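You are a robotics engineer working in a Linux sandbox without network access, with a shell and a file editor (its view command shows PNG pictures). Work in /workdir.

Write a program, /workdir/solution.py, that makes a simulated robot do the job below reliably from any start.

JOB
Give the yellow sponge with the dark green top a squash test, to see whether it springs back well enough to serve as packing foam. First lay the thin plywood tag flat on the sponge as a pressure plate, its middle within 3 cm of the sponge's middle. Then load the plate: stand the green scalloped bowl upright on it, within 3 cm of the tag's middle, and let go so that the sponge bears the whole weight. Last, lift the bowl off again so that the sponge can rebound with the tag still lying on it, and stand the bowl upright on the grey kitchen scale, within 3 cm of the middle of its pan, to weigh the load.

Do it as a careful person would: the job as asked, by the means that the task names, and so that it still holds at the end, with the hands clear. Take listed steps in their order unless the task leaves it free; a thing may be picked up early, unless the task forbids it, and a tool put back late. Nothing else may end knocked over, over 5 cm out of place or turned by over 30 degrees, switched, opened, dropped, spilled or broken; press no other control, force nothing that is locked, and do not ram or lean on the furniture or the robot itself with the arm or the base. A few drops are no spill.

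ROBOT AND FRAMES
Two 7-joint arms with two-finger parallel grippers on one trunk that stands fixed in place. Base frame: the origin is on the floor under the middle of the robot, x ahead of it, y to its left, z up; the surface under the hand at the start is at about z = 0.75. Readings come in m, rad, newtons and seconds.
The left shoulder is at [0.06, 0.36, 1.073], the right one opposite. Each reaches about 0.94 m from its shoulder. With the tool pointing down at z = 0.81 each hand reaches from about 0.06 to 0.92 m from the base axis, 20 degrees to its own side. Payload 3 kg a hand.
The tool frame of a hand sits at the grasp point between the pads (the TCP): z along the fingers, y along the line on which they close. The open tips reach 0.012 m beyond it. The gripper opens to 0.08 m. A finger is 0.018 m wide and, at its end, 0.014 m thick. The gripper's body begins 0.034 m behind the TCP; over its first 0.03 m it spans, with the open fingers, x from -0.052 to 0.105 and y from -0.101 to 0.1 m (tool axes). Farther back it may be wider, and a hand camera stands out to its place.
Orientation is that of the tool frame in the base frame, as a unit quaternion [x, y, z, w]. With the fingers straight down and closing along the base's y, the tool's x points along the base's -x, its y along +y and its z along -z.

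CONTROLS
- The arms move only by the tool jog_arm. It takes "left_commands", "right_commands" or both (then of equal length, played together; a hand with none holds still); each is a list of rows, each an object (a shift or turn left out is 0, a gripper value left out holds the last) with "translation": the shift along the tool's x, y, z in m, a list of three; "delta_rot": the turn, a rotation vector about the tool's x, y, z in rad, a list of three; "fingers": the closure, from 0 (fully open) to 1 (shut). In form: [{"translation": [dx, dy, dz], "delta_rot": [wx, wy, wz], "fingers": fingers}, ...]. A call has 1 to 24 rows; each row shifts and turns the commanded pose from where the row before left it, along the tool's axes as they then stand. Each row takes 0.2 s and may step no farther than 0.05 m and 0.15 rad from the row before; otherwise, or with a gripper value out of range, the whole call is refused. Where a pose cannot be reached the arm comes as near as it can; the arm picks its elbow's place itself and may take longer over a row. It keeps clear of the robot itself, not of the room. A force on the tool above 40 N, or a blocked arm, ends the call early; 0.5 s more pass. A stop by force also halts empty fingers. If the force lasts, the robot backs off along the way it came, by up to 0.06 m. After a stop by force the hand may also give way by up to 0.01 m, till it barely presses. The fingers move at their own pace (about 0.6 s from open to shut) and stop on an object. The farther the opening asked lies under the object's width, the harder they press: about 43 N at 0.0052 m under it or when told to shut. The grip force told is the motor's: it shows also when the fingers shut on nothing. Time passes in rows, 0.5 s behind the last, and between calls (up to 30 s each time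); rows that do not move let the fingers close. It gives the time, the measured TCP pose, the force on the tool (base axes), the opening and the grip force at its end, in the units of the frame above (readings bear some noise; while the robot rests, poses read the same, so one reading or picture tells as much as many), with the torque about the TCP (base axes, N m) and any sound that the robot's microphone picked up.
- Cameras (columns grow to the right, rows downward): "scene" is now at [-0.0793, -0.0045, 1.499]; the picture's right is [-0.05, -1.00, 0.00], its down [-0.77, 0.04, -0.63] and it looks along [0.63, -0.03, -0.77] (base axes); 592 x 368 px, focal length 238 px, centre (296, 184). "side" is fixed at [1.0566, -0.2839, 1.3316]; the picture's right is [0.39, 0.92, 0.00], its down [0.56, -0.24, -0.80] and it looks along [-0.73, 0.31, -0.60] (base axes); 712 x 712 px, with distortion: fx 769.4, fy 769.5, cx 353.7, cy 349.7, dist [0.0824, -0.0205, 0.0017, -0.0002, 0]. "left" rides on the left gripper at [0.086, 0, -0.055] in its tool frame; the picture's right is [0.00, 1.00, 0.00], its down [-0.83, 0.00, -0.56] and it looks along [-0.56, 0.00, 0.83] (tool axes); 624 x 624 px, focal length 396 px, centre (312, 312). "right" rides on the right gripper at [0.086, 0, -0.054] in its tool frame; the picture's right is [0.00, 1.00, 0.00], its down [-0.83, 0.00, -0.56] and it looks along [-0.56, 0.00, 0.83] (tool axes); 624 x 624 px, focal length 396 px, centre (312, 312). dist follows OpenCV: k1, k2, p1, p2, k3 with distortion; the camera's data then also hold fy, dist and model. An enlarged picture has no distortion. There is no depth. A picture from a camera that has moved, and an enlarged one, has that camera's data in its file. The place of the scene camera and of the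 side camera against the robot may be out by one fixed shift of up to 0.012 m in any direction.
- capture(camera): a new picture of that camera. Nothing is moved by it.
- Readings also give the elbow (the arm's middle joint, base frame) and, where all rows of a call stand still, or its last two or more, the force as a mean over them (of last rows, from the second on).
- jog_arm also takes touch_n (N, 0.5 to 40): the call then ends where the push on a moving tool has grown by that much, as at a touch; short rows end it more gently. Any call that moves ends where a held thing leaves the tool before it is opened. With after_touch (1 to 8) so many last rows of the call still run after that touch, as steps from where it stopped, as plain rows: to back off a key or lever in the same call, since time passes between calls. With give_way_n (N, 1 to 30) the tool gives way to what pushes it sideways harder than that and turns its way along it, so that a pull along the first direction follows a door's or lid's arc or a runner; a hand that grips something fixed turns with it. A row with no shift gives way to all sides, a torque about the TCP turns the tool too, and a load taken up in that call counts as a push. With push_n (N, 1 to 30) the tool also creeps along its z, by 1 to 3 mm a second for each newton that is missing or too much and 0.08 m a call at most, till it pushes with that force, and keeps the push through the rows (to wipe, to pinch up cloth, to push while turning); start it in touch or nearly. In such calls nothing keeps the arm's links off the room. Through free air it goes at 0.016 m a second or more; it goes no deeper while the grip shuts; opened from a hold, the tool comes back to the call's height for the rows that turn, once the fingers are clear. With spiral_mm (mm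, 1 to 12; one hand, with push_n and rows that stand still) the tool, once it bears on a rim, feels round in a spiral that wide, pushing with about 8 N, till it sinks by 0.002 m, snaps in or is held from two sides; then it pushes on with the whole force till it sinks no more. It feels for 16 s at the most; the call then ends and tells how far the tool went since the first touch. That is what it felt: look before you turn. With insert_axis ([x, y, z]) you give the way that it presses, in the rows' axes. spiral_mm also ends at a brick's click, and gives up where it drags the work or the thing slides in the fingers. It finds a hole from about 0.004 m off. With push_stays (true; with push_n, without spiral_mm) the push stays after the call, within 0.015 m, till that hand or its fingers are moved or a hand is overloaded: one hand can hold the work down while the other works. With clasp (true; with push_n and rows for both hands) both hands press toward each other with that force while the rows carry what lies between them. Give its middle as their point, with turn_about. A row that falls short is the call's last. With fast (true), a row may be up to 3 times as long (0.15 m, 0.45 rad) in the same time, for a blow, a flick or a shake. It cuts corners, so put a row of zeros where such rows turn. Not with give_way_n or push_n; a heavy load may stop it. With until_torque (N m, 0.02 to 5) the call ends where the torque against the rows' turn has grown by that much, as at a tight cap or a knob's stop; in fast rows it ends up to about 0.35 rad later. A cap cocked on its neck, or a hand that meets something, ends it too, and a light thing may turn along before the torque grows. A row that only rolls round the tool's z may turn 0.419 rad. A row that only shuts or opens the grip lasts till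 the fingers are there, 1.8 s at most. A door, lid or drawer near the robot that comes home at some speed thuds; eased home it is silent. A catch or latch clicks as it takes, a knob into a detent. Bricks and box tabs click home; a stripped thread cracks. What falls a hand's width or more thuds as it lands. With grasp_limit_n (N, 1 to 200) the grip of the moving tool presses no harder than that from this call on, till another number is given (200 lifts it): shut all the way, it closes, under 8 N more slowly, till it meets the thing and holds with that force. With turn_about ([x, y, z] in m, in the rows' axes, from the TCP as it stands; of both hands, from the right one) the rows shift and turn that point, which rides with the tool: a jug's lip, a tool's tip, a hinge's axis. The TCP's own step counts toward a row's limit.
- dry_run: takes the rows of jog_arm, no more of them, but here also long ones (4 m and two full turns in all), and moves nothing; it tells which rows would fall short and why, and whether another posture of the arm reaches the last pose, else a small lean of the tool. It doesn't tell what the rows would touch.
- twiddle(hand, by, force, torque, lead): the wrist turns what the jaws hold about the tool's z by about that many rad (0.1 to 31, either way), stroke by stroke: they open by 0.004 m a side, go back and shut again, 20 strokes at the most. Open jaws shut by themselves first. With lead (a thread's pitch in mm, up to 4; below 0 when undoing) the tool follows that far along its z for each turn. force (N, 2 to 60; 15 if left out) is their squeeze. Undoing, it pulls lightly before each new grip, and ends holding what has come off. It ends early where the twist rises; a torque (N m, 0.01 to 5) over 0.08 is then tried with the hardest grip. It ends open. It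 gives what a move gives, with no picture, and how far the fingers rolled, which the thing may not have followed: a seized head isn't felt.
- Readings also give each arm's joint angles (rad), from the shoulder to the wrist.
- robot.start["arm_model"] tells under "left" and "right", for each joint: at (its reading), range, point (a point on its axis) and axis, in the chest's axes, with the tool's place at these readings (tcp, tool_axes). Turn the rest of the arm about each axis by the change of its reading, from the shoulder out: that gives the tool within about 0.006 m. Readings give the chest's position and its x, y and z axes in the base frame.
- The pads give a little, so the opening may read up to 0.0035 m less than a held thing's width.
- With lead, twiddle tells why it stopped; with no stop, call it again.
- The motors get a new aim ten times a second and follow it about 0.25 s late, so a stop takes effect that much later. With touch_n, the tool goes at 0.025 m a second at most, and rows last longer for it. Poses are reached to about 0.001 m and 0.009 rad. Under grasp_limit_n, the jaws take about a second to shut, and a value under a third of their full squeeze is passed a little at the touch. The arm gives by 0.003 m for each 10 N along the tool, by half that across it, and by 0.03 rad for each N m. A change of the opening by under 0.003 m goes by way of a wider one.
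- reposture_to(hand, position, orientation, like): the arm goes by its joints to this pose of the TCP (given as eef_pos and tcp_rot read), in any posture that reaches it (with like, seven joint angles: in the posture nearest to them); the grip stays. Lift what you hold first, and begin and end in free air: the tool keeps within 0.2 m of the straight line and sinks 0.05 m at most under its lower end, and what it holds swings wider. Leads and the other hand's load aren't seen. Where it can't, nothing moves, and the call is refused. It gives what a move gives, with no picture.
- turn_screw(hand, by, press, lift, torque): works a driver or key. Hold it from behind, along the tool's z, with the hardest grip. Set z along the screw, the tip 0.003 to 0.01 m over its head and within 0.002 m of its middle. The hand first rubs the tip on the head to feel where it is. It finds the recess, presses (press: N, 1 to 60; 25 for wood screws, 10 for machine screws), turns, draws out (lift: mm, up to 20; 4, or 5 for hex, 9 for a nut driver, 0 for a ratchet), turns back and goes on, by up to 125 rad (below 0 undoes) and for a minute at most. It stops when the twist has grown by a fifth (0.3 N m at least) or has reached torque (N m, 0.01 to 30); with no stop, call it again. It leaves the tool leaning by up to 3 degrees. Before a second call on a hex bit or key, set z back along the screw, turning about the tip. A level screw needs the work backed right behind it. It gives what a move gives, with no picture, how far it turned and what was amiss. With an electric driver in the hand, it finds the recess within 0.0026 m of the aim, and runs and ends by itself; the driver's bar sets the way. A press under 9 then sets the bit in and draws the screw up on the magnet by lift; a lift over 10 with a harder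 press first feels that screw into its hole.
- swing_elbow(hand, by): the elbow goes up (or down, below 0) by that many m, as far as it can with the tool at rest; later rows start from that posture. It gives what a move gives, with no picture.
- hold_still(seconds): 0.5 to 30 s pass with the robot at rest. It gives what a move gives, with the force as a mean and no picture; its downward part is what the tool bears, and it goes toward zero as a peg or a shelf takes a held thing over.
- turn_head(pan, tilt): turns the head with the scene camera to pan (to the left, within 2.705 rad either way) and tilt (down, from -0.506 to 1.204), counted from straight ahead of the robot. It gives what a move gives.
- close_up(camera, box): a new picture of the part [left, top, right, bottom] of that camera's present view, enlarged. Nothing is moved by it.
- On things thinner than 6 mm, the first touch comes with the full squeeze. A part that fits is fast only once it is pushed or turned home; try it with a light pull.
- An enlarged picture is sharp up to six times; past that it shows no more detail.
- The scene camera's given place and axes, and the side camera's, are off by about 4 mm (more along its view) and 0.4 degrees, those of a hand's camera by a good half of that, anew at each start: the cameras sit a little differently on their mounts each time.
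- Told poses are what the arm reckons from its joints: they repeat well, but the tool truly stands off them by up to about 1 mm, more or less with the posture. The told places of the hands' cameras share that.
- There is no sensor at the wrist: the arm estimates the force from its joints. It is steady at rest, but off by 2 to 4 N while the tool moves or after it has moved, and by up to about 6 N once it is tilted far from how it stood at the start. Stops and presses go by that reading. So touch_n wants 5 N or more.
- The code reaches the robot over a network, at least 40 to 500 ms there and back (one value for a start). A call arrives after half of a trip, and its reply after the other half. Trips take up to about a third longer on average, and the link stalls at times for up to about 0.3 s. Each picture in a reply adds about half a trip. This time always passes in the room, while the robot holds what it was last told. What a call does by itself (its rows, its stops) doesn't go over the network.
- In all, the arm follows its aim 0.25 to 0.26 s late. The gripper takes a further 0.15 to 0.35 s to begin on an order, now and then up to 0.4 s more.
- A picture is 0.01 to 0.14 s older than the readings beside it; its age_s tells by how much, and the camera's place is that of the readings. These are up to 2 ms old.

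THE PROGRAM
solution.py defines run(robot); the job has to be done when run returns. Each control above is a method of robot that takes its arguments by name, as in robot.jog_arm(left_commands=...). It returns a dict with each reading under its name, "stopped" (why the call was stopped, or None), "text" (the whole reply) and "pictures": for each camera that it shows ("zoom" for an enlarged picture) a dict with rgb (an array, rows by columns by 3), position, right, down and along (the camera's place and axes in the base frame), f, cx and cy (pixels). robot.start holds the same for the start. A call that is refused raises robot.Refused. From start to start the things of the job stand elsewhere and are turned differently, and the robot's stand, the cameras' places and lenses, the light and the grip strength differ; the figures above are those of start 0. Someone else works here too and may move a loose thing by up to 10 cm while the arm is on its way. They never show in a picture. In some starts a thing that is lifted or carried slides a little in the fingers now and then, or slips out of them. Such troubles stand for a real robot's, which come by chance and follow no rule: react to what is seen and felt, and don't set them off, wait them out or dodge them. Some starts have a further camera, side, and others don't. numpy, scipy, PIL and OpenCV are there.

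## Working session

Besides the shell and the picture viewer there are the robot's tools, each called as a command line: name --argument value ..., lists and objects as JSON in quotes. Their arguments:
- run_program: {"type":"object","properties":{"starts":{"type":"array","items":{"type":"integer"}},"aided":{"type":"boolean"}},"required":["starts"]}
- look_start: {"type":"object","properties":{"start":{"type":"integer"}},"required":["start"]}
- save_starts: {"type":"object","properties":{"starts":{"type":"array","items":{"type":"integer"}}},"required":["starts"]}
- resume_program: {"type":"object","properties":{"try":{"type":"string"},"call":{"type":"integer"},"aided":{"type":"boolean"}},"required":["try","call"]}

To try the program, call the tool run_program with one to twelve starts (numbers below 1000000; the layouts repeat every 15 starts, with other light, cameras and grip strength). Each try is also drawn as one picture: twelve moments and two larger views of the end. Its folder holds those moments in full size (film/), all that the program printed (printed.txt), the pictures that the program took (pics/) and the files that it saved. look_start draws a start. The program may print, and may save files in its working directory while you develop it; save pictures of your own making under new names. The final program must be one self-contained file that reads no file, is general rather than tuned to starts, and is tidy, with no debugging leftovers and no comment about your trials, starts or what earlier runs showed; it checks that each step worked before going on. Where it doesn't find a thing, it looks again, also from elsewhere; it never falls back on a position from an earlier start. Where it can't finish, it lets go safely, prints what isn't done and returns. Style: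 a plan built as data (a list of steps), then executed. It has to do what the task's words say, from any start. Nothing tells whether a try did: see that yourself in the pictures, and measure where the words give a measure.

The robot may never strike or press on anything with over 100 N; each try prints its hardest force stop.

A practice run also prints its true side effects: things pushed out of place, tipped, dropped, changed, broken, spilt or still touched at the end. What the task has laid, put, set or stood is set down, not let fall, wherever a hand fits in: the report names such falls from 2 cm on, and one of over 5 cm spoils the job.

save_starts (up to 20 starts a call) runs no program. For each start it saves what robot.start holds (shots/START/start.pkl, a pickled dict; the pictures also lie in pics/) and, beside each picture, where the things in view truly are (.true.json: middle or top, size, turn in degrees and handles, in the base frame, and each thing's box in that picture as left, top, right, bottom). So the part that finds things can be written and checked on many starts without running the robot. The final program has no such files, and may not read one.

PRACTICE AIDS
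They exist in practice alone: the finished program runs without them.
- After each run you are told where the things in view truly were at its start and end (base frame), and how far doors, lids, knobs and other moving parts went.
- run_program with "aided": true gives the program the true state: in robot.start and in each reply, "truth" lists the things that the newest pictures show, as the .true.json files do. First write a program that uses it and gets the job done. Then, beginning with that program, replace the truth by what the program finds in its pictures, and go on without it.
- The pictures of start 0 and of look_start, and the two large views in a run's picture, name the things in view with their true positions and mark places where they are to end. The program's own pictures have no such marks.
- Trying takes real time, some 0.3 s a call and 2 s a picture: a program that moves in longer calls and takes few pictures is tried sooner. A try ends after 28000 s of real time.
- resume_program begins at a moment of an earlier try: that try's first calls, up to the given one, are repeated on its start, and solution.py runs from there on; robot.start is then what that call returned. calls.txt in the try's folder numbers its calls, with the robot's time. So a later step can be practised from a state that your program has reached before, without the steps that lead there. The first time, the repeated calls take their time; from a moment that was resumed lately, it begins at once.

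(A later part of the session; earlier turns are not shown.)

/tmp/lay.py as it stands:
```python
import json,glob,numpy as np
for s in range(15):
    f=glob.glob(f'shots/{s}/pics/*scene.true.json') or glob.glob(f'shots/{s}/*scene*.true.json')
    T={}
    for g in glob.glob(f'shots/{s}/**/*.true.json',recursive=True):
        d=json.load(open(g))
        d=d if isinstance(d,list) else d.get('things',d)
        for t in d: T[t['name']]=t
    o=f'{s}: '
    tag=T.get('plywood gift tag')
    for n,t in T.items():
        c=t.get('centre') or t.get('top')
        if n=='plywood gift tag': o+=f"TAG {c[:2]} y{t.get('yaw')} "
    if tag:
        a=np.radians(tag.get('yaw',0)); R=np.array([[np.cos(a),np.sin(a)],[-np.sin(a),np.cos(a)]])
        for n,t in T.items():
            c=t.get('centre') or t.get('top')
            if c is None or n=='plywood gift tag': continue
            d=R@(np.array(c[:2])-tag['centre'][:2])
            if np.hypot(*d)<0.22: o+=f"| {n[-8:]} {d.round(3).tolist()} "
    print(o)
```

```bash
cd /workdir && cat src/d_arm.py && sed -n 1,330p src/e_job.py
```

```text
# ---------------------------------------------------------------- the arms

class Setback(Exception):
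    """Something didn't go as meant; the step can be tried again."""


POINTING_DOWN = np.diag([-1.0, 1.0, -1.0])
TIP = 0.012
OPEN = 0.08


@dataclass(frozen=True, eq=False)
class Aim:
    """A pose of the tool: its heading, and its roll and pitch away from pointing straight down."""
    at: np.ndarray
    yaw: float
    roll: float = 0.0
    pitch: float = 0.0

    @staticmethod
    def of(pose, near):
        """The aim for this pose of the tool, with its heading within half a turn of `near`."""
        yaw, roll, pitch = Rotation.from_matrix(pose.axes @ POINTING_DOWN).as_euler("ZXY")
        return Aim(pose.at, near + (yaw - near + np.pi) % (2 * np.pi) - np.pi, -roll, pitch)

    @property
    def angles(self):
        return np.array([self.yaw, self.roll, self.pitch])

    @property
    def pose(self):
        return Pose(self.at, Rotation.from_euler("ZXY", self.angles * [1, -1, 1]).as_matrix() @ POINTING_DOWN)

    def shifted(self, by):
        return replace(self, at=self.at + by)

    def raised(self, by):
        return self.shifted(by * UP)

    def at_height(self, z):
        return self.raised(z - self.at[2])

    def backed(self, by):
        return self.shifted(-by * self.pose.axes[:, 2])

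    def is_near(self, other):
        return apart(self.at, other.at) < 0.035 and np.abs(self.angles - other.angles).max() < 0.3

    def way_to(self, goal, step, turn):
        """Evenly spaced aims up to the goal."""
        shift, swing = goal.at - self.at, goal.angles - self.angles
        count = max(1, int(np.ceil(max(np.linalg.norm(shift) / step, np.linalg.norm(swing) / turn))))
        return [Aim(self.at + shift * share, *(self.angles + swing * share))
                for share in np.arange(1, count + 1) / count]


class Arm:
    """One arm. `readings` is shared by both arms and always holds the newest ones."""
    YAW_RANGE = 2.5
    REACH = 0.83

    def __init__(self, robot, readings, side):
        self.robot, self.readings, self.side = robot, readings, side
        self.sign = 1 if side == "left" else -1
        self.shoulder = np.array([0.06, 0.36 * self.sign])
        self.rest = Aim(np.array([0.46, 0.44 * self.sign, TABLE + 0.38]), 0.0)
        self.unreached = []

    @property
    def gap(self):
        return self.readings[self.side + "_finger_gap"]

    @property
    def aim(self):
        at = np.array(self.readings[self.side + "_eef_pos"])
        axes = Rotation.from_quat(self.readings[self.side + "_tcp_rot"]).as_matrix()
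        return Aim.of(Pose(at, axes), self.easy_yaw(at))

    def easy_yaw(self, at):
        """The heading at which the wrist is in the middle of its range."""
        x, y = at[:2] - self.shoulder
        return np.arctan2(y, x) - self.sign * np.pi / 4

    def yaws(self, at, start, step):
        """The headings start + n * step that the wrist allows at this place."""
        easy = self.easy_yaw(at)
        first, last = ((easy + way * self.YAW_RANGE - start) / step for way in (-1, 1))
        return start + step * np.arange(np.ceil(first), np.floor(last) + 1)

    def strain(self, aim):
        """Grows as the wrist twists, leans or nears the other arm, and where the arm fell short before."""
        stretch = apart(aim.backed(0.21).at, self.shoulder)
        to_other = apart(aim.backed(0.3).at, self.shoulder * [1, -1])
        return ((aim.yaw - self.easy_yaw(aim.at)) ** 2 / 8 + 10 * (aim.roll ** 2 + aim.pitch ** 2)
                + 20 * max(0.0, stretch - 0.72) + 40 * max(0.0, 0.3 - to_other)
                + 5 * sum(aim.is_near(other) for other in self.unreached))

    def rows(self, aims, step, turn):
        way = [self.aim]
        for aim in aims:
            way += way[-1].way_to(aim, step, turn)
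        poses = [aim.pose for aim in way]
        return [{"translation": ((after.at - before.at) @ before.axes).tolist(),
                 "delta_rot": Rotation.from_matrix(before.axes.T @ after.axes).as_rotvec().tolist()}
                for before, after in zip(poses, poses[1:])]

    def jog(self, rows, **options):
        """Plays the rows; returns why they were stopped, or None."""
        for first in range(0, len(rows), 24):
            self.readings.update(self.robot.jog_arm(**{self.side + "_commands": rows[first:first + 24]},
                                                    **options))
            if self.readings["stopped"]:
                return self.readings["stopped"]
        return None

    def move(self, *aims, step=0.04, gap=None):
        """Goes through the aims in free air and makes sure of arriving."""
        rows = self.rows(aims, step, 0.14)
        if gap is not None:
            rows[0]["fingers"] = 1 - gap / OPEN
        stopped = self.jog(rows)
        if not stopped and np.linalg.norm(self.aim.at - aims[-1].at) > 0.004:
            stopped = self.jog(self.rows(aims[-1:], step, 0.14))
        if stopped:
            raise Setback(stopped)
        if np.linalg.norm(self.aim.at - aims[-1].at) > 0.008 or not self.aim.is_near(aims[-1]):
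            self.unreached.append(aims[-1])
            raise Setback("the hand fell short of its aim")

    def feel(self, aim, step):
        """Goes slowly toward the aim; returns whether something was touched on the way."""
        return bool(self.jog(self.rows([aim], step, 0.05), touch_n=5))

    def land(self, aim):
        """Like `feel`, onto a hard surface at about the aim's height."""
        return self.feel(aim.raised(0.003), 0.003) or self.feel(aim.raised(-0.005), 0.0005)

    def set_gap(self, gap, **options):
        self.jog([{"fingers": 1 - gap / OPEN}], **options)

    def reaches(self, *aims):
        reply = self.robot.dry_run(**{self.side + "_commands": self.rows(aims, 0.5, 1.5)})
        return "every row is in reach" in reply["text"]

    def park(self):
        here = self.aim
        if np.linalg.norm(here.at - self.rest.at) > 0.01:
            self.move(here.at_height(max(here.at[2], TRANSIT + 0.03)), self.rest)


# ---------------------------------------------------------------- the job

TRANSIT = TABLE + TALL + 0.03
HOVER = 0.13
NEAR = 0.05
TOLERANCE = 0.018
STRAY = 0.135
RESTS_ON = {SCALE: (), SPONGE: (), TAG: (SPONGE, SCALE), BOWL: (TAG, SPONGE, SCALE)}
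BASES = {SCALE: (TABLE,), SPONGE: (TABLE,),
         TAG: (TABLE, TABLE + SCALE.height, TABLE + SPONGE.height),
         BOWL: (TABLE, TABLE + SCALE.height, TABLE + SPONGE.height + TAG.height)}


@dataclass(frozen=True)
class Hold:
    """A way to hold a thing: the TCP's offset from it along the hand's heading, and the grip.

    Where the thing leans, the fingers go deeper by `sink`, as it leaves room under it, and the hand
    rolls less by up to `give`, as the closing fingers turn the thing that far.
    """
    offset: tuple
    roll: float
    opening: float
    force: float
    gaps: tuple
    sink: float = 0.0
    give: float = 0.0
    drawback: float = 0.0

    def aim(self, pose, yaw):
        """Where the tool has to be for the thing at this pose, which may lean."""
        lean = Rotation.from_rotvec(np.cross(UP, pose.axes[:, 2]) / np.sinc(pose.tilt / np.pi)).as_matrix()
        tool = Aim(Pose.level(0, 0, 0, yaw).place(self.offset), yaw, self.roll).pose
        aim = Aim.of(Pose(pose.at + lean @ tool.at, lean @ tool.axes), yaw).backed(-self.sink * pose.leans)
        limit = max(abs(self.roll), abs(aim.roll) - self.give)
        return replace(aim, roll=np.clip(aim.roll, -limit, limit))

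    def origin(self, aim):
        """Where the held thing is when the tool is at this aim."""
        axes = aim.pose.axes @ Aim(aim.at, 0.0, self.roll).pose.axes.T
        return Pose(aim.at - axes @ self.offset, axes)

    def grips(self, gap):
        return self.gaps[0] < gap < self.gaps[1]


HOLDS = {
    TAG: [Hold((shift, 0, TIP + 0.0006), 0.0, opening, 25, (0.042, 0.051),
               sink=0.003, drawback=40 * abs(shift) + (opening < 0.07))
          for opening in (0.072, 0.06) for shift in (0, -0.012, 0.012, -0.024, 0.024)],
    BOWL: [Hold((0, side * 0.043, 0.043), side * 0.21, 0.036, 200, (0.0012, 0.012), sink=0.003, give=0.4)
           for side in (1, -1)],
}


@dataclass(frozen=True)
class Stance:
    """The hand at a thing's place: its aim, the room around it, and how awkward that is."""
    aim: Aim
    yaw: float
    room: float
    cost: float


@dataclass(frozen=True)
class Move:
    """How a thing is taken and put down."""
    model: Model
    hold: Hold
    take: Stance
    put: Stance


@dataclass(frozen=True)
class Stroke:
    """A level way of the fingertips, the shift that it gives the tag, and the headings for the hand."""
    start: np.ndarray
    way: np.ndarray
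    shift: np.ndarray
    yaws: np.ndarray


class Job:
    """The robot, what it knows of the things, and what it can do with them."""

    def __init__(self, robot):
        self.robot = robot
        self.readings = dict(robot.start)
        self.arms = [Arm(robot, self.readings, side) for side in ("left", "right")]
        self.places, self.sure_places = {}, {}
        self.clutter = np.zeros(GRID.shape[:2], np.float32)
        self.load = None
        self.touch_offset = 0.0
        self.failed_grips = 0
        self.drags_left = 3
        self.caught_at = []

    # ------------------------------------------------------------ looking

    def beneath(self, model, at):
        """The things that this one would rest on at this place."""
        return [base for base, pose in self.places.items() if base in RESTS_ON[model]
                and (np.abs((at - pose.at) @ pose.axes)[:2] < base.body.max(0)[:2]).all()]

    def ground(self, model, at):
        return max([TABLE] + [self.places[base].at[2] + base.height for base in self.beneath(model, at)])

    def region(self, view, model):
        """Where the thing can be: near its last sure place, or else between the clutter and within reach.

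        Without a sure place, what the view shows only at a grazing angle is left out.
        """
        if model in self.sure_places:
            return cells_near(self.sure_places[model].at, STRAY) & (self.clutter >= 0)
        in_reach = np.any([cells_near(arm.shoulder, arm.REACH) for arm in self.arms], 0)
        return (np.abs(self.clutter) < TALL / 2) & in_reach & cells_near(view.eye, 1.7 * (view.eye[2] - TABLE))

    def note(self, model, pose, sure=True):
        self.places[model] = pose
        if sure:
            self.sure_places[model] = pose

    def locate(self, view, model, wanted=True):
        """Looks for the thing in the view and notes its place; returns whether it was seen.

        A thing that isn't wanted is searched for only if its last place is in view.
        Far from that place, or far from the camera, only a clear fit counts for it.
        """
        last = self.places.get(model)
        leeway = STRAY if wanted else 0.02 * (np.linalg.norm(last.at - view.eye) < 0.3)
        view.boxes = {box: self.places[box] for box in (SPONGE, SCALE) if box in self.places}
        matches = view.find(model, BASES[model], self.region(view, model), last, wanted or view.shows(last.at))
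        match = next((match for match in matches
                      if match.clear or last is None or apart(match.pose.at, last.at) < leeway), None)
        if match is None:
            return False
        fitted = match.pose
        distance = np.linalg.norm(fitted.at - view.eye)
        leans = match.in_view > 0.6 and (fitted.leans if distance < 0.3 else model is BOWL and fitted.tilt > 0.5)
        may_hang = leans and model is TAG

        def misfit(pose):
            lowest = min(pose.place(model.body), key=lambda point: point[2]) if leans else pose.at
            unsupported = not may_hang and abs(self.ground(model, lowest) - lowest[2]) > 0.005
            return abs(pose.at[2] - fitted.at[2]) + 0.08 * distance * unsupported

        rest = view.prop if leans else view.settle
        self.note(model, min((rest(model, fitted, base) for base in BASES[model]), key=misfit), match.clear)
        return True

    def allow_for_slide(self, view):
        """Corrects the hold where the bowl has slid down in the fingers and so shows more of its rim.

        The slide is rated a little low, so that the bowl meets its base before it is let go.
        """
        hold = self.load.hold
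        meant = hold.origin(self.arm.aim)
        match = view.fit(BOWL, replace(meant, at=meant.at - 0.006 * UP), reach=0.008)
        slide = meant.at[2] - match.pose.at[2] - 0.003
        if match.good and match.in_view > 0.45 and slide > 0.002:
            self.load = replace(self.load, hold=replace(hold, offset=tuple(hold.offset + min(slide, 0.01) * UP)))

    def look(self, *wanted):
        """Looks with the hand camera; returns whether all the wanted things were seen."""
        view = View(self.robot.capture(camera=self.arm.side)["pictures"][self.arm.side])
        view.hide_fingers(self.arm.aim.pose, self.arm.gap)
        hidden = []
        if self.load:
            held = self.load.model
            if held is BOWL:
                self.allow_for_slide(view)
            view.hide(self.load.hold.origin(self.arm.aim).place(held.body * [1.1, 1.05, 1] - 0.002 * UP), 4)
            hidden.append(held)
        if BOWL in self.places and BOWL not in hidden:
            hidden += [base for base in self.beneath(BOWL, self.places[BOWL].at) if base is not SCALE]
        seen = {model for model in RESTS_ON
                if (model in wanted or model in self.places and model not in hidden)
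                and self.locate(view, model, model in wanted)}
        return seen.issuperset(wanted)

    def overview(self):
        """The table as the head sees it, with the arms out of the way."""
        self.clear_hands()
        self.readings.update(self.robot.turn_head(pan=0.0, tilt=0.9))
        picture = self.robot.capture(camera="scene")["pictures"]["scene"]
        corners = View(picture).pixels(np.array([[x, y, TABLE] for x in (0.22, 0.85) for y in (-0.45, 0.45)]))
        box = np.clip([corners.min(0), corners.max(0)], 0, picture["rgb"].shape[1::-1])
        zoom = self.robot.close_up(camera="scene", box=box.astype(int).ravel().tolist())
        return View(zoom["pictures"]["zoom"])

    def search(self, *wanted):
        """Looks for the things with the head, and then with the hand from several places."""
        view = self.overview()
        missing = [model for model in wanted if not self.locate(view, model)]
        for x, y, yaw in ((0.50, 0.15, 0.0), (0.50, -0.12, -0.6), (0.38, 0.0, -1.6), (0.62, 0.05, -1.6)):
            if missing:
                self.travel(Aim(np.array([x, self.arm.sign * y, TRANSIT]), self.arm.sign * yaw, pitch=0.3), OPEN)
                missing = [model for model in missing if not self.look(model)]
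        for model in missing:
            self.sure_places.pop(model, None)
        if missing:
            raise Setback("can't see the " + ", the ".join(model.name for model in missing))
        return view

    def survey(self, *things):
        self.clutter = clutter_heights(self.search(*things), self.places)

    def knows(self, *things):
        return all(model in self.places for model in things)

    def spot_on(self, base):
        """Where a thing's underside belongs on this base."""
        pose = self.places[base]
        return Pose.level(*pose.place([MIDDLE_TO_PAN if base is SCALE else 0, 0, base.height]), pose.yaw)

    def rests_on(self, model, base):
        pose, spot = self.places[model], self.spot_on(base).at
        return not pose.leans and apart(pose.at, spot) < TOLERANCE and abs(pose.at[2] - spot[2]) < 0.008

    # ------------------------------------------------------------ choosing grips and ways

    def room_without(self, *models):
        return Room(self.clutter, {model: pose for model, pose in self.places.items() if model not in models})

    def room_for(self, model, pose):
        """The room around the thing at this pose; what lies wholly under it is not in the hand's way."""
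        under = [other for other, place in self.places.items()
                 if max((place.place(other.body) - pose.at) @ pose.axes[:, 2]) < 0.006]
        return self.room_without(model, *under, *self.beneath(model, pose.at))

    def moves(self, arm, model, pose, spot):
        """The ways for this arm to take the thing at the pose and put it at the spot, the best first."""
        now = arm.aim
        room, room_at_spot = self.room_for(model, pose), self.room_for(model, spot)
        take_step, put_step = (np.pi / 12, np.pi / 12) if model.round else (np.pi, np.pi / 4)

        def stances(hold, space, place, step):
            hand = hand_points(hold.opening)
            for yaw in arm.yaws(place.at, 0 if model.round else place.yaw, step):
                aim = hold.aim(place, yaw)
                free = min(space.around(aim.pose.place(hand)),
                           space.from_tall(aim.backed(HOVER).pose.place(hand)) + 0.01)
                cramped = 150 * max(0.0, 0.03 - free) + 20 * (free < 0.004)
                askew = 0 if model.round else abs(np.sin(yaw - place.yaw))
                yield Stance(aim, yaw, free, cramped + 1.5 * askew + arm.strain(aim))

        def cost(move):
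            take, put = move.take, move.put
            effort = 0.5 * abs(put.yaw - take.yaw) + 0.3 * abs(take.yaw - now.yaw) + abs(take.aim.roll - now.roll)
            return take.cost + put.cost + move.hold.drawback + effort

        moves = [Move(model, hold, take, put) for hold in HOLDS[model] for take, put in
                 product(stances(hold, room, pose, take_step), stances(hold, room_at_spot, spot, put_step))]
        return sorted(sorted(moves, key=cost)[:20],
                      key=lambda move: cost(move) + 300 * room.squeeze(move.take.aim, move.put.aim))

    def choose(self, model, pose, spot):
        """The best way within reach; changes to the other arm where the present one has none."""
        for arm in sorted(self.arms, key=lambda arm: arm is not self.arm):
            for move in self.moves(arm, model, pose, spot)[:8]:
                take, put = move.take.aim, move.put.aim
                if arm.reaches(take.backed(HOVER), take, put, put.backed(HOVER)):
                    if arm is not self.arm:
                        self.arm.park()
                        self.arm = arm
                    return move
        self.failed_grips += 1
        self.search(model)
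        raise Setback(f"no arm reaches both the {model.name} and its place")

    def travel(self, goal, gap):
        """Takes the empty hand to a raised aim, over the top of the clutter where that is in the way."""
        here, room = self.arm.aim, self.room_without()
        if goal.at[2] < TRANSIT - 0.01 and room.bars(goal, gap):
            raise Setback("the clutter leaves no room for the hand")
        if here.is_near(goal):
            self.arm.move(goal, gap=gap)
        elif here.at[2] < TRANSIT - 0.01 and room.squeeze(here, goal) < 0.004:
            self.arm.move(here.at_height(max(here.at[2], goal.at[2])), goal, gap=gap)
        else:
            self.arm.move(here.at_height(max(here.at[2], TRANSIT)), goal.at_height(TRANSIT), goal, gap=gap)

    # ------------------------------------------------------------ getting the tag into the open

    def tag_is_caught(self, spot):
        """Whether the tag lies on the table, or leans, with too little room for the hand."""
        pose = self.places[TAG]
        return ((pose.leans or pose.at[2] < TABLE + 0.005)
                and self.moves(self.arm, TAG, pose, spot)[0].take.room < 0.004 + 0.008 * self.failed_grips)

    def slides(self, pose):
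        """Strokes that drag the flat tag under the fingertips, which press on its middle or near an end."""
        for along, length, heading in product((0, -0.025, 0.025), (0.025, 0.04, 0.06, 0.08, 0.12, 0.16),
                                              np.radians(np.arange(0, 360, 20))):
            at = np.r_[pose.stepped(along).at[:2], TABLE + TAG.height + TIP]
            shift = Pose.level(0, 0, 0, heading).place([length, 0, 0])
            yield Stroke(at, shift, shift, self.arm.yaws(at, pose.yaw, np.pi / 6))

    def pushes(self, pose):
        """Strokes that push the leaning tag along what it leans on, so that it comes off the end."""
        heading = np.arctan2(pose.axes[1, 2], pose.axes[0, 2])
        downhill, across, _ = Pose.level(0, 0, 0, heading).axes.T
        corners = pose.place(TAG.body)
        height = max(TABLE + 0.004, corners[:, 2].max() - 0.04) + TIP
        for length, way in product((0.05, 0.075, 0.1), (across, -across)):
            at = np.r_[(pose.at + 0.009 * downhill + (min((corners - pose.at) @ way) - 0.028) * way)[:2], height]
            yield Stroke(at, (length + 0.014) * way, length * way, self.arm.yaws(at, heading, np.pi / 2))

    def best_stroke(self, strokes):
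        """The stroke that takes the tag to the freest new place, and the hand's aim at its start; or None."""
        pose, room = self.places[TAG], self.room_without(TAG)
        hold, shut = HOLDS[TAG][0], hand_points(0.0)
        opened, options = hand_points(hold.opening), []
        for stroke in strokes:
            length = np.linalg.norm(stroke.shift)
            shares = np.linspace(0, 1, 2 + int(length / 0.03))
            way = [Pose.level(*(pose.at + share * stroke.shift)[:2], TABLE, pose.yaw) for share in shares[1:]]
            if not room.over_table(way[-1].place(TAG.body)):
                continue
            for_tag = min(room.around(step.place(TAG.body)) for step in way)
            for_grip = max(room.around(hold.aim(way[-1], yaw).pose.place(opened))
                           for yaw in self.arm.yaws(way[-1].at, pose.yaw, np.pi))
            revisits = sum(apart(way[-1].at, at) < 0.04 for at in self.caught_at)
            for start in (Aim(stroke.start, yaw) for yaw in stroke.yaws):
                hand = start.pose.place(shut)
                for_hand = [min(0.02, room.around(hand + share * stroke.way)) for share in shares]
                if min(for_hand) < (-0.001 if pose.leans else -0.045):
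                    continue
```

```bash
cd /workdir && sed -n 330,680p src/e_job.py
```

```text
                    continue
                merit = 3 * min(for_tag, 0.012) + min(for_grip, 0.025) + 2 * min(for_hand) + min(for_hand[1:])
                strain = max(self.arm.strain(aim) for aim in (start, start.shifted(stroke.way)))
                effort = (0.1 * (length + apart(stroke.start, pose.at)) + 0.008 * strain
                          + 0.001 * abs(start.yaw - self.arm.aim.yaw))
                options.append((merit - effort - 0.03 * revisits, stroke, start))
        return max(options, key=lambda option: option[0])[1:] if options else None

    def meets_bowl(self, stroke, start):
        room = Room(np.zeros_like(self.clutter), {BOWL: self.places[BOWL]})
        hand = start.pose.place(hand_points(0.0))
        return any(room.around(hand + share * stroke.way) < 0 for share in np.linspace(0, 1, 6))

    def free_tag(self):
        """Moves the tag into the open, or sets the bowl aside where that hems it in."""
        tag, bowl = self.places[TAG], self.places[BOWL]
        best = self.best_stroke(self.pushes(tag) if tag.leans else self.slides(tag))
        self.caught_at.append(tag.at)
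        if apart(bowl.at, tag.at) < 0.17 and (not best or len(self.caught_at) > 2 or self.meets_bowl(*best)):
            self.take(self.approach(BOWL, bowl.levelled()))
            self.set_aside()
        elif best:
            self.stroke_tag(*best)
        else:
            self.failed_grips = 0
            raise Setback("there is no room to move the tag")

    def stroke_tag(self, stroke, start):
        """Pushes or drags the tag with the shut fingertips."""
        before = self.places[TAG]
        self.travel(start.raised(HOVER), 0.0)
        self.arm.move(start.raised(0.055))
        if before.leans:
            if not self.arm.feel(start, 0.004):
                self.arm.feel(start.shifted(stroke.way), 0.004)
        elif not self.look(TAG) or apart(self.places[TAG].at, before.at) > 0.012:
            raise Setback("the tag has moved")
        else:
            self.arm.move(start.raised(0.02))
            if not self.arm.land(start):
                raise Setback("the fingertips didn't meet the tag")
            self.arm.jog(self.arm.rows([self.arm.aim.shifted(stroke.way)], 0.004, 0.1), push_n=7)
        self.note(TAG, Pose.level(*(before.at + stroke.shift)[:2], TABLE, before.yaw))
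        self.failed_grips = 0
        self.draw_back()

    def tag_is_snagged(self):
        """Whether the tag leans on top of the sponge, as it does when the sponge's edge holds its low end."""
        return self.places[TAG].leans and apart(self.places[TAG].at, self.places[SPONGE].at) < 0.025

    def unsnag_tag(self):
        """Presses the tag flat with the shut fingertips and draws its low end off the sponge's edge.

        The sponge may come along a little, so the number of such drags is limited.
        """
        if not self.drags_left:
            raise Setback("the tag stays snagged on the sponge")
        self.drags_left -= 1
        pose, room, shut = self.places[TAG], self.room_without(TAG, SPONGE), hand_points(0.0)
        flat = Pose.level(*pose.at[:2], self.ground(TAG, pose.at), pose.yaw)
        uphill = -pose.axes[:, 2] * [1, 1, 0] / np.sin(pose.tilt)
        at = flat.at + 0.005 * uphill + (TAG.height + TIP + self.touch_offset - 0.002) * UP
        start = max((Aim(at, yaw) for yaw in self.arm.yaws(at, pose.yaw, np.pi / 6)),
                    key=lambda aim: min(room.around(aim.pose.place(shut)), 0.03) - 0.008 * self.arm.strain(aim))
        self.travel(start.raised(HOVER), 0.0)
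        self.arm.move(start.raised(0.035))
        self.arm.feel(start, 0.003)
        if self.arm.aim.at[2] > at[2] + 0.004:
            raise Setback("the tag doesn't give way under the fingertips")
        self.arm.move(start, start.shifted(0.026 * uphill), step=0.003)
        self.note(TAG, replace(flat, at=flat.at + 0.026 * uphill))
        self.draw_back()

    # ------------------------------------------------------------ taking and putting

    def vantages(self, move):
        """Aims to look for the thing from: over its place, lower down, its other sides, and high up."""
        place, room, hand = self.places[move.model].levelled(), self.room_without(), hand_points(OPEN)
        for aim in (move.take.aim.backed(HOVER), move.take.aim.backed(NEAR + 0.02)):
            if not room.bars(aim, move.hold.opening):
                yield aim
        for yaw in self.arm.yaws(place.at, move.take.yaw + np.pi / 3, 2 * np.pi / 3):
            aim = move.hold.aim(place, yaw).backed(HOVER)
            if room.from_tall(aim.pose.place(hand)) > 0.015 and self.arm.reaches(aim):
                yield aim
        yield Aim(np.r_[place.at[:2], TRANSIT], move.take.yaw)

    def sight(self, move):
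        """Looks for the thing around its place, and then all over the table."""
        for aim in self.vantages(move):
            self.travel(aim, move.hold.opening)
            if self.look(move.model):
                return
        self.search(move.model)
        raise Setback(f"the {move.model.name} wasn't where it had been")

    def approach(self, model, spot):
        """Brings the open hand over the thing, for a grip that was chosen from what is seen there."""
        pose, seen_from = self.places[model], []
        move = self.choose(model, pose if model is BOWL else pose.levelled(), spot)
        for _ in range(5):
            self.sight(move)
            seen_from.append(self.arm.aim)
            if model is TAG and self.tag_is_snagged():
                self.unsnag_tag()
                seen_from.clear()
            elif model is TAG and self.tag_is_caught(spot):
                self.free_tag()
                seen_from.clear()
            move = self.choose(model, self.places[model], spot)
            hover = move.take.aim.backed(HOVER)
            if any(hover.is_near(aim) for aim in seen_from):
                if not hover.is_near(self.arm.aim):
                    self.travel(hover, move.hold.opening)
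                return move
        raise Setback(f"the {model.name} offers no grip")

    def take(self, move):
        """Closes the fingers on the thing, once a look from close by agrees on its place."""
        model, hold, before = move.model, move.hold, self.places[move.model]
        self.arm.move(move.take.aim.backed(HOVER - 0.02), move.take.aim.backed(NEAR), gap=hold.opening)
        if not self.look(model) or np.linalg.norm(self.places[model].at - before.at) > 0.009:
            raise Setback(f"the {model.name} has moved")
        pose = self.places[model]
        reach = self.reach_down if model is TAG and not pose.leans else self.reach_astride
        if reach(hold.aim(pose, move.take.yaw)):
            self.arm.set_gap(0.0, grasp_limit_n=hold.force)
        if not hold.grips(self.arm.gap):
            self.failed_grips += 1
            self.arm.set_gap(min(OPEN, max(hold.opening, self.arm.gap + 0.012)))
            raise Setback(f"the fingers didn't get hold of the {model.name}")
        self.load, self.failed_grips, self.caught_at = move, 0, []

    def reach_down(self, grip):
        """Brings the fingertips just clear of what the tag lies on; returns whether they got there."""
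        self.arm.move(grip.raised(0.018), step=0.02)
        on_table = self.places[TAG].at[2] < TABLE + 0.005
        if self.arm.land(grip) if on_table else self.arm.feel(grip.raised(0.004), 0.004):
            height = self.arm.aim.at[2] - grip.at[2]
            if height > 0.004:
                return False
            self.touch_offset = height
        spare = 0.0003 if on_table else max(0.0, 0.0012 - 0.0006 * self.failed_grips)
        self.arm.move(grip.raised(self.touch_offset + spare), step=0.002)
        return True

    def reach_astride(self, grip):
        """Brings the fingers astride a rim or a leaning plate, deeper after misses; returns whether they are."""
        self.arm.move(grip.backed(0.028), step=0.02)
        self.arm.feel(grip.backed(-0.005 * min(self.failed_grips, 2)), 0.004)
        return (grip.at - self.arm.aim.at) @ grip.pose.axes[:, 2] < 0.004

    def check_load(self):
        """Raises a setback, and notes where to look for the thing, if it has left the fingers."""
        model, hold = self.load.model, self.load.hold
        if not hold.grips(self.arm.gap) or "left the tool" in (self.readings["stopped"] or ""):
            below = hold.origin(self.arm.aim)
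            self.note(model, Pose.level(*below.at[:2], self.ground(model, below.at), below.yaw))
            self.load = None
            raise Setback(f"the {model.name} slipped out of the fingers")

    def carry(self, aim):
        try:
            self.arm.move(aim, step=0.025)
        finally:
            self.check_load()

    def carry_to(self, goal):
        """Carries the load to a raised aim, a little above whatever lies on the way."""
        model, hold, here = self.load.model, self.load.hold, self.arm.aim
        shadow = np.vstack([hold.origin(aim).place(model.body) for aim in [here] + here.way_to(goal, 0.02, 0.3)])
        lowest = hold.origin(here).place(model.body)[:, 2].min()
        height = here.at[2] + max(0.0, self.room_without(model).top_under(shadow) + 0.022 - lowest)
        if height > here.at[2] + 0.002:
            self.carry(here.at_height(height))
        self.carry(goal.at_height(max(height, goal.at[2])))
        if height > goal.at[2] + 0.005:
            self.carry(goal)

    def bring_over(self, base):
        """Carries the load over the base, till a look from there agrees on the base's place."""
        for height in (0.055 if self.load.model is TAG else 0.04, 0.10, 0.10):
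            spot = self.spot_on(base)
            self.carry_to(self.load.hold.aim(spot, self.load.put.yaw).raised(height))
            if self.look(base) and apart(spot.at, self.spot_on(base).at) < 0.025:
                return
        self.set_aside()
        self.search(base)
        raise Setback(f"the {base.name} wasn't where it had been")

    def put(self, aim):
        """Lowers the load onto its base and lets go."""
        if self.load.model is TAG:
            self.carry(aim.raised(0.012))
            touched = self.arm.feel(aim.raised(self.touch_offset + 0.0015), 0.002)
            self.check_load()
            if touched:
                self.carry(self.arm.aim.raised(0.002))
        else:
            self.carry(aim.raised(0.025))
            self.lower_bowl(aim)
        self.let_go(aim)

    def lower_bowl(self, aim):
        """Lowers the bowl till it stands. A soft base may give way without being felt."""
        last = np.inf
        for _ in range(4):
            far = self.arm.aim.at[2] > aim.at[2] + 0.009
            touched = far and self.arm.feel(aim.raised(0.007), 0.003) or self.arm.feel(aim.raised(-0.004), 0.0015)
            self.check_load()
            height = self.arm.aim.at[2] - aim.at[2]
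            if not touched or height < 0.002 or last - height < 0.002:
                return
            last = height

    def let_go(self, aim):
        model, hold = self.load.model, self.load.hold
        self.arm.set_gap(0.06 if model is TAG else 0.032)
        self.note(model, hold.origin(aim))
        self.load = None
        self.draw_back()

    def draw_back(self):
        here = self.arm.aim
        distance = TABLE + HOVER + (0.07 if abs(here.roll) > 0.1 else 0.035) - here.at[2]
        if distance > 0.02:
            self.arm.move(here.backed(0.01), here.backed(0.03), here.backed(max(distance, 0.04)), step=0.025)

    def set_aside(self):
        """Puts the load down on a free part of the table, where it leaves the hand room at the other things."""
        model, hold, taken = self.load.model, self.load.hold, self.load.take
        room, hand = self.room_without(model), hand_points(hold.opening)

        def merit(spot):
            aim = hold.aim(spot, taken.yaw)
            free = min(room.around(spot.place(model.body * [1, 1, 0])), room.around(aim.pose.place(hand)) + 0.02)
            away = min(apart(spot.at, pose.at) for other, pose in self.places.items() if other is not model)
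            return (4 * min(free, 0.045) + 0.5 * min(away, 0.18) - 10 * room.squeeze(self.arm.aim, aim)
                    - 0.1 * apart(aim.at, taken.aim.at) - 0.01 * self.arm.strain(aim))

        spots = [Pose.level(*at, TABLE, taken.yaw) for at in GRID[::6, ::6].reshape(-1, 2)
                 if apart(at, taken.aim.at) < 0.35]
        spot = max(spots, key=lambda spot: (room.over_table(spot.place(1.5 * model.body)), merit(spot)))
        self.carry_to(hold.aim(spot, taken.yaw).raised(0.03))
        self.put(hold.aim(spot, taken.yaw))

    def set_down(self):
        """Lowers the load onto whatever is under it and lets go."""
        self.arm.feel(self.arm.aim.at_height(TABLE + self.load.hold.offset[2] - 0.003), 0.003)
        self.let_go(self.arm.aim)

    # ------------------------------------------------------------ the actions of the plan

    def transfer(self, model, base):
        """Takes the thing, puts it on the middle of the base and looks at the outcome."""
        move = self.approach(model, self.spot_on(base))
        self.take(move)
        self.bring_over(base)
        if base is TAG and not self.rests_on(TAG, SPONGE):
            raise Setback("the tag has left the middle of the sponge")
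        self.put(self.load.hold.aim(self.spot_on(base), move.put.yaw))
        if not self.look(model):
            self.search(model)

    def leave_loaded(self, model, base):
        """Keeps the hand off while the base bears the thing, then sees that it still stands."""
        self.readings.update(self.robot.hold_still(seconds=3))
        if not self.look(model):
            self.search(model)

    def inspect(self, model, base):
        """Looks at the thing and its base from above."""
        spot = self.spot_on(base)
        self.travel(self.moves(self.arm, model, spot, spot)[0].put.aim.backed(HOVER), OPEN)
        if not self.look(base, model):
            self.search(base, model)

    def clear_hands(self):
        for arm in self.arms:
            arm.park()

    def hands_clear(self):
        return self.load is None and all(arm.aim.at[2] > TRANSIT for arm in self.arms)


# ---------------------------------------------------------------- the plan

@dataclass(frozen=True)
class Step:
    """An action and the check of its result, both on `things`. It builds on the steps in `needs`."""
    title: str
    action: Callable
    check: Callable
    things: tuple = ()
    needs: tuple = ()
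    tries: int = 4


FIND = Step("find the four things", Job.survey, Job.knows, (SCALE, SPONGE, TAG, BOWL))
LAY = Step("lay the tag on the sponge", Job.transfer, Job.rests_on, (TAG, SPONGE), tries=20)
LOAD = Step("stand the bowl on the tag", Job.transfer, Job.rests_on, (BOWL, TAG), (LAY,), tries=14)
BEAR = Step("let the sponge bear the bowl", Job.leave_loaded, Job.rests_on, (BOWL, TAG), (LAY, LOAD))
WEIGH = Step("stand the bowl on the scale", Job.transfer, Job.rests_on, (BOWL, SCALE), tries=14)
INSPECT = Step("see that the tag still lies on the sponge", Job.inspect, Job.rests_on, (TAG, SPONGE), (LAY,))
CLEAR = Step("take the hands clear", Job.clear_hands, Job.hands_clear)
PLAN = [FIND, LAY, LOAD, BEAR, WEIGH, INSPECT, CLEAR]


def attempt(job, action, *things):
    """Runs an action; returns whether it came to its end."""
    try:
        action(job, *things)
        return True
    except (Setback, job.robot.Refused) as reason:
        print("setback:", reason)
        return False


def recover(job):
    """Puts down what the hand still holds and draws the hand back."""
    for way in (Job.set_aside, Job.set_down):
        if job.load:
            attempt(job, way)
    attempt(job, Job.draw_back)


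def run(robot):
    job, tries, index = Job(robot), Counter(), 0
    while index < len(PLAN) and tries[index] < PLAN[index].tries:
        step = PLAN[index]
        tries[index] += 1
        if attempt(job, step.action, *step.things) and step.check(job, *step.things):
            print("done:", step.title)
            index += 1
        else:
            recover(job)
            undone = [earlier for earlier in step.needs if not earlier.check(job, *earlier.things)]
            index = PLAN.index(undone[0]) if undone else index
    if index < len(PLAN):
        attempt(job, Job.clear_hands)
        print("not done:", "; ".join(step.title for step in PLAN[index:]
                                     if step is not CLEAR or not job.hands_clear()))
```

```bash
cd /workdir && ls v/ && cat v/wb.py v/lay.py v/cl.py v/rp.py v/schead.py && ls runs | tail -30 && ls shots | wc -l
```

```text
a.png
b.png
bowl.png
bright.py
cl.py
cl2.py
core_old.py
d3.py
d4.py
d5.py
dbg.py
dbg2.py
drag_cases.pkl
dragshow.py
dragsim.py
first.py
flutes.py
flutes2.py
fp.py
inhand.py
inhand2.py
inhand3.py
inhand_xy.py
lay.py
lay2.py
leanz.py
m.png
m2.png
mid.py
pk.py
reg_bowl.py
rooms.py
rp.py
sc.py
sc0.png
sc1.png
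sc1.py
sc2.png
sc2.py
scale.png
sceval.py
schead.py
scset.pkl
scset.py
show.py
sponge.png
st.py
t493.py
tag.png
tipeval.py
tipped.py
tipset.pkl
tipset.py
wb.py
wedge.py
import sys,glob,cv2,numpy as np,pickle
sys.path.insert(0,'.'); import core as C
from multiprocessing import Pool
cv2.setNumThreads(1)
def logs_of(f):
    colour=cv2.GaussianBlur(cv2.imread(f)[...,::-1].astype(np.float32),(0,0),0.9)[::6,::6]
    value=np.minimum(colour,252.5)/255; value=np.minimum(value,0.8)+0.2*np.arctanh(C.ramp(value,0.8,1.0))
    some=np.log(value+0.015).reshape(-1,3); return some[some.mean(1)>=np.percentile(some.mean(1),35)]
def est(some,pct):
    ok=some.max(1)<0.05; sp=np.ptp(some,axis=1)
    lim=max(0.3,np.percentile(sp[ok],pct)) if pct and ok.any() else 0.3
    plain=(sp<lim)&ok; pale=some[plain] if plain.sum()>50 else some
    w=np.median(pale-pale.mean(1,keepdims=True),0); return np.r_[w[0]-w[2],np.percentile(pale.mean(1),70),plain.mean(),ok.mean()]
def one(f):
    s=logs_of(f); return f,[est(s,p) for p in (0,30,45,60)]
if __name__=='__main__':
    fs=[]
    for r in sorted(glob.glob('runs/0*_start*')):
        if r[5:8] in('019','020','023','028','044','051','055'):
            fs+=sorted(glob.glob(r+'/pics/*_zoom.png'))[:1]+sorted(glob.glob(r+'/pics/*_left.png'))[1:16]
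    with Pool(2) as p: out=p.map(one,fs,chunksize=20)
    pickle.dump(out,open('/tmp/wb.pkl','wb'))
    for kind in('zoom','left'):
        o=[x for x in out if kind in x[0]]; a=np.array([x[1] for x in o])
        print(kind,len(o),'cast pct',np.percentile(a[:,2,0],[0,5,50,95,99,100]).round(2),'plain share',np.percentile(a[:,0,2],[0,1,5,50]).round(2))
        for k in(1,2,3): print('  variant',k,'changed>0.02',(np.abs(a[:,k,0]-a[:,0,0])>0.02).sum())
        for x in o:
            e=np.array(x[1])
            if abs(e[2,0]-e[0,0])>0.03: print('   ',x[0][5:],e[:,0].round(2),e[:,1].round(2),e[0,2:].round(2))
import sys
sys.path.insert(0,'.'); sys.path.insert(0,'v')
from cl import *
ims=[]
for f in sys.argv[1:]:
    v=C.View(load(f)); im=cv2.imread(f)
    ms=v.find(C.TAG,C.BASES[C.TAG],np.ones(C.GRID.shape[:2],bool))
    for m in ms[:4]:
        print(f[5:],m.pose.at.round(3),'t%.2f v%.2f s%.2f'%(m.pose.tilt,m.in_view,m.support))
        cv2.polylines(im,[cv2.convexHull(v.pixels(m.pose.place(C.TAG.face)).astype(np.int32))],True,(255,0,0),1)
    o=np.hstack([im,cv2.cvtColor((v.layers['wood']*255).astype(np.uint8),cv2.COLOR_GRAY2BGR)])
    ims.append(cv2.resize(o,None,fx=(1500 if 'zoom' in f else 750)/o.shape[1],fy=(1500 if 'zoom' in f else 750)/o.shape[1]))
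rows=[i for i in ims if i.shape[1]==1500]; s=[i for i in ims if i.shape[1]==750]
if len(s)%2: s.append(s[-1]*0)
rows+=[np.hstack(s[i:i+2]) for i in range(0,len(s),2)]
cv2.imwrite('/tmp/m.png',np.vstack(rows))
import sys,glob,json,cv2,numpy as np,importlib,os
sys.path.insert(0,'.')
C=importlib.import_module(os.environ.get('MOD','core'))
def load(f):
    d=json.load(open(f[:-4]+'.json')); d['rgb']=cv2.imread(f)[...,::-1].copy(); return d
class R:
    start={}
def survey(f):
    job=C.Job(R); view=C.View(load(f))
    for m in (C.SCALE,C.SPONGE,C.TAG,C.BOWL): job.locate(view,m)
    job.clutter=C.clutter_heights(view,job.places)
    return job,view
def draw(job,view,f):
    im=cv2.imread(f); px=view.pixels(C.grid_at(C.TABLE)).astype(np.float32)
    top=cv2.remap(im,px[...,0],px[...,1],cv2.INTER_LINEAR)
    top=cv2.resize(top,None,fx=2,fy=2); cl=cv2.resize(job.clutter,None,fx=2,fy=2,interpolation=cv2.INTER_NEAREST)
    top[cl>0.1]=(top[cl>0.1]*0.6+np.array([0,0,100])).astype(np.uint8)
    m=(cl>0)&(cl<0.1); top[m]=(top[m]*0.6+np.array([100,0,0])).astype(np.uint8)
    return top[::-1,::-1].copy()
if __name__=='__main__':
    ims=[]
    for f in sys.argv[1:]:
        job,view=survey(f); print(f,{m.name:p.at.round(3).tolist() for m,p in job.places.items()})
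        ims.append(draw(job,view,f))
    cv2.imwrite('/tmp/m.png',np.vstack(ims)); print(ims[0].shape)
import sys,glob,json,cv2,numpy as np
sys.path.insert(0,'.'); sys.path.insert(0,'v')
from cl import *
d=sys.argv[1]; n=int(sys.argv[2])
fs=sorted(glob.glob(d+'/pics/*_left.png')+glob.glob(d+'/pics/*_zoom.png'),key=lambda f:int(os.path.basename(f).split('_')[0]))
fs=[f for f in fs if not os.path.basename(f).startswith('000')]
job,view=survey(fs[0]); print({m.name:(p.at.round(3).tolist(),round(np.degrees(p.yaw))) for m,p in job.places.items()})
cv2.imwrite('/tmp/cl.png',cv2.resize(draw(job,view,fs[0]),None,fx=2,fy=2))
for f in fs[1:n]:
    v=C.View(load(f)); out=[]
    for m in (C.SCALE,C.TAG,C.BOWL):
        ms=v.find(m,C.BASES[m],np.ones(C.GRID.shape[:2],bool),job.places.get(m),m is C.TAG)
        if ms: out.append(f"{m.name} {ms[0].pose.at.round(3)} y{np.degrees(ms[0].pose.yaw):.0f} t{ms[0].pose.tilt:.2f} v{ms[0].in_view:.2f} s{ms[0].support:.2f}")
    print(os.path.basename(f),v.eye.round(3),out)
import sys,glob,importlib.util,importlib.machinery
sys.path.insert(0,'.'); sys.path.insert(0,'v')
from cl import *
import shutil; shutil.copy('solution_v7.py.txt','/tmp/old7.py'); sys.path.insert(0,'/tmp'); import old7 as O
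from multiprocessing import Pool
cv2.setNumThreads(1)
def one(f):
    out=[]
    for M in (O,C):
        job=M.Job(R); v=M.View(load(f)); ok=job.locate(v,M.SCALE)
        out.append((job.places[M.SCALE].at[:2],M.SCALE in job.sure_places) if ok else None)
    return f,out
fs=[sorted(glob.glob(r+'/pics/*_zoom.png'))[0] for r in sorted(glob.glob('runs/0*_start*')) if r[5:8] in ('019','020','023','028','044','051','005','006')and glob.glob(r+'/pics/*_zoom.png')]
with Pool(2) as p: res=p.map(one,fs)
d=[]
for f,(a,b) in res:
    if a is None or b is None or not b[1]: print(f,a,b); continue
    d.append(1000*(b[0]-a[0]))
d=np.array(d); print(len(d),d.mean(0),d.std(0),np.abs(d).max(0))
050_start11225
051_start11469
051_start11530
051_start11591
051_start11652
051_start11713
051_start11774
051_start11835
051_start11896
051_start11957
051_start12018
051_start12079
051_start12140
052_start11652
053_start11652
054_start12018
055_start12201
055_start12262
055_start12323
055_start12384
055_start12445
055_start12506
055_start12567
055_start12628
055_start12689
055_start12750
055_start12811
055_start12872
056_start12689
057_start12811
20
```

```bash
cd /workdir && ls runs/055_start12506/pics | head -12 && python v/lay.py $(ls runs/055_start12506/pics/*_zoom.png | head -1) && ls runs | cut -c1-3 | sort | uniq -c | awk '$1>3' | tr '\n' ' '; nproc
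```

```text
000_left.json
000_left.png
000_right.json
000_right.png
000_scene.json
000_scene.png
000_side.json
000_side.png
005_scene.json
005_scene.png
006_zoom.json
006_zoom.png
055_start12506/pics/006_zoom.png [ 0.551 -0.202  0.791] t0.25 v1.00 s0.76
055_start12506/pics/006_zoom.png [ 0.548 -0.201  0.797] t0.27 v1.00 s0.76
055_start12506/pics/006_zoom.png [ 0.643 -0.206  0.782] t0.28 v1.00 s0.75
     12 005      10 006       6 011       4 012       4 016       6 017       4 018      12 019      12 020      12 023       4 025       6 026      12 028       6 033      12 044       5 049      12 051      12 055 2
```

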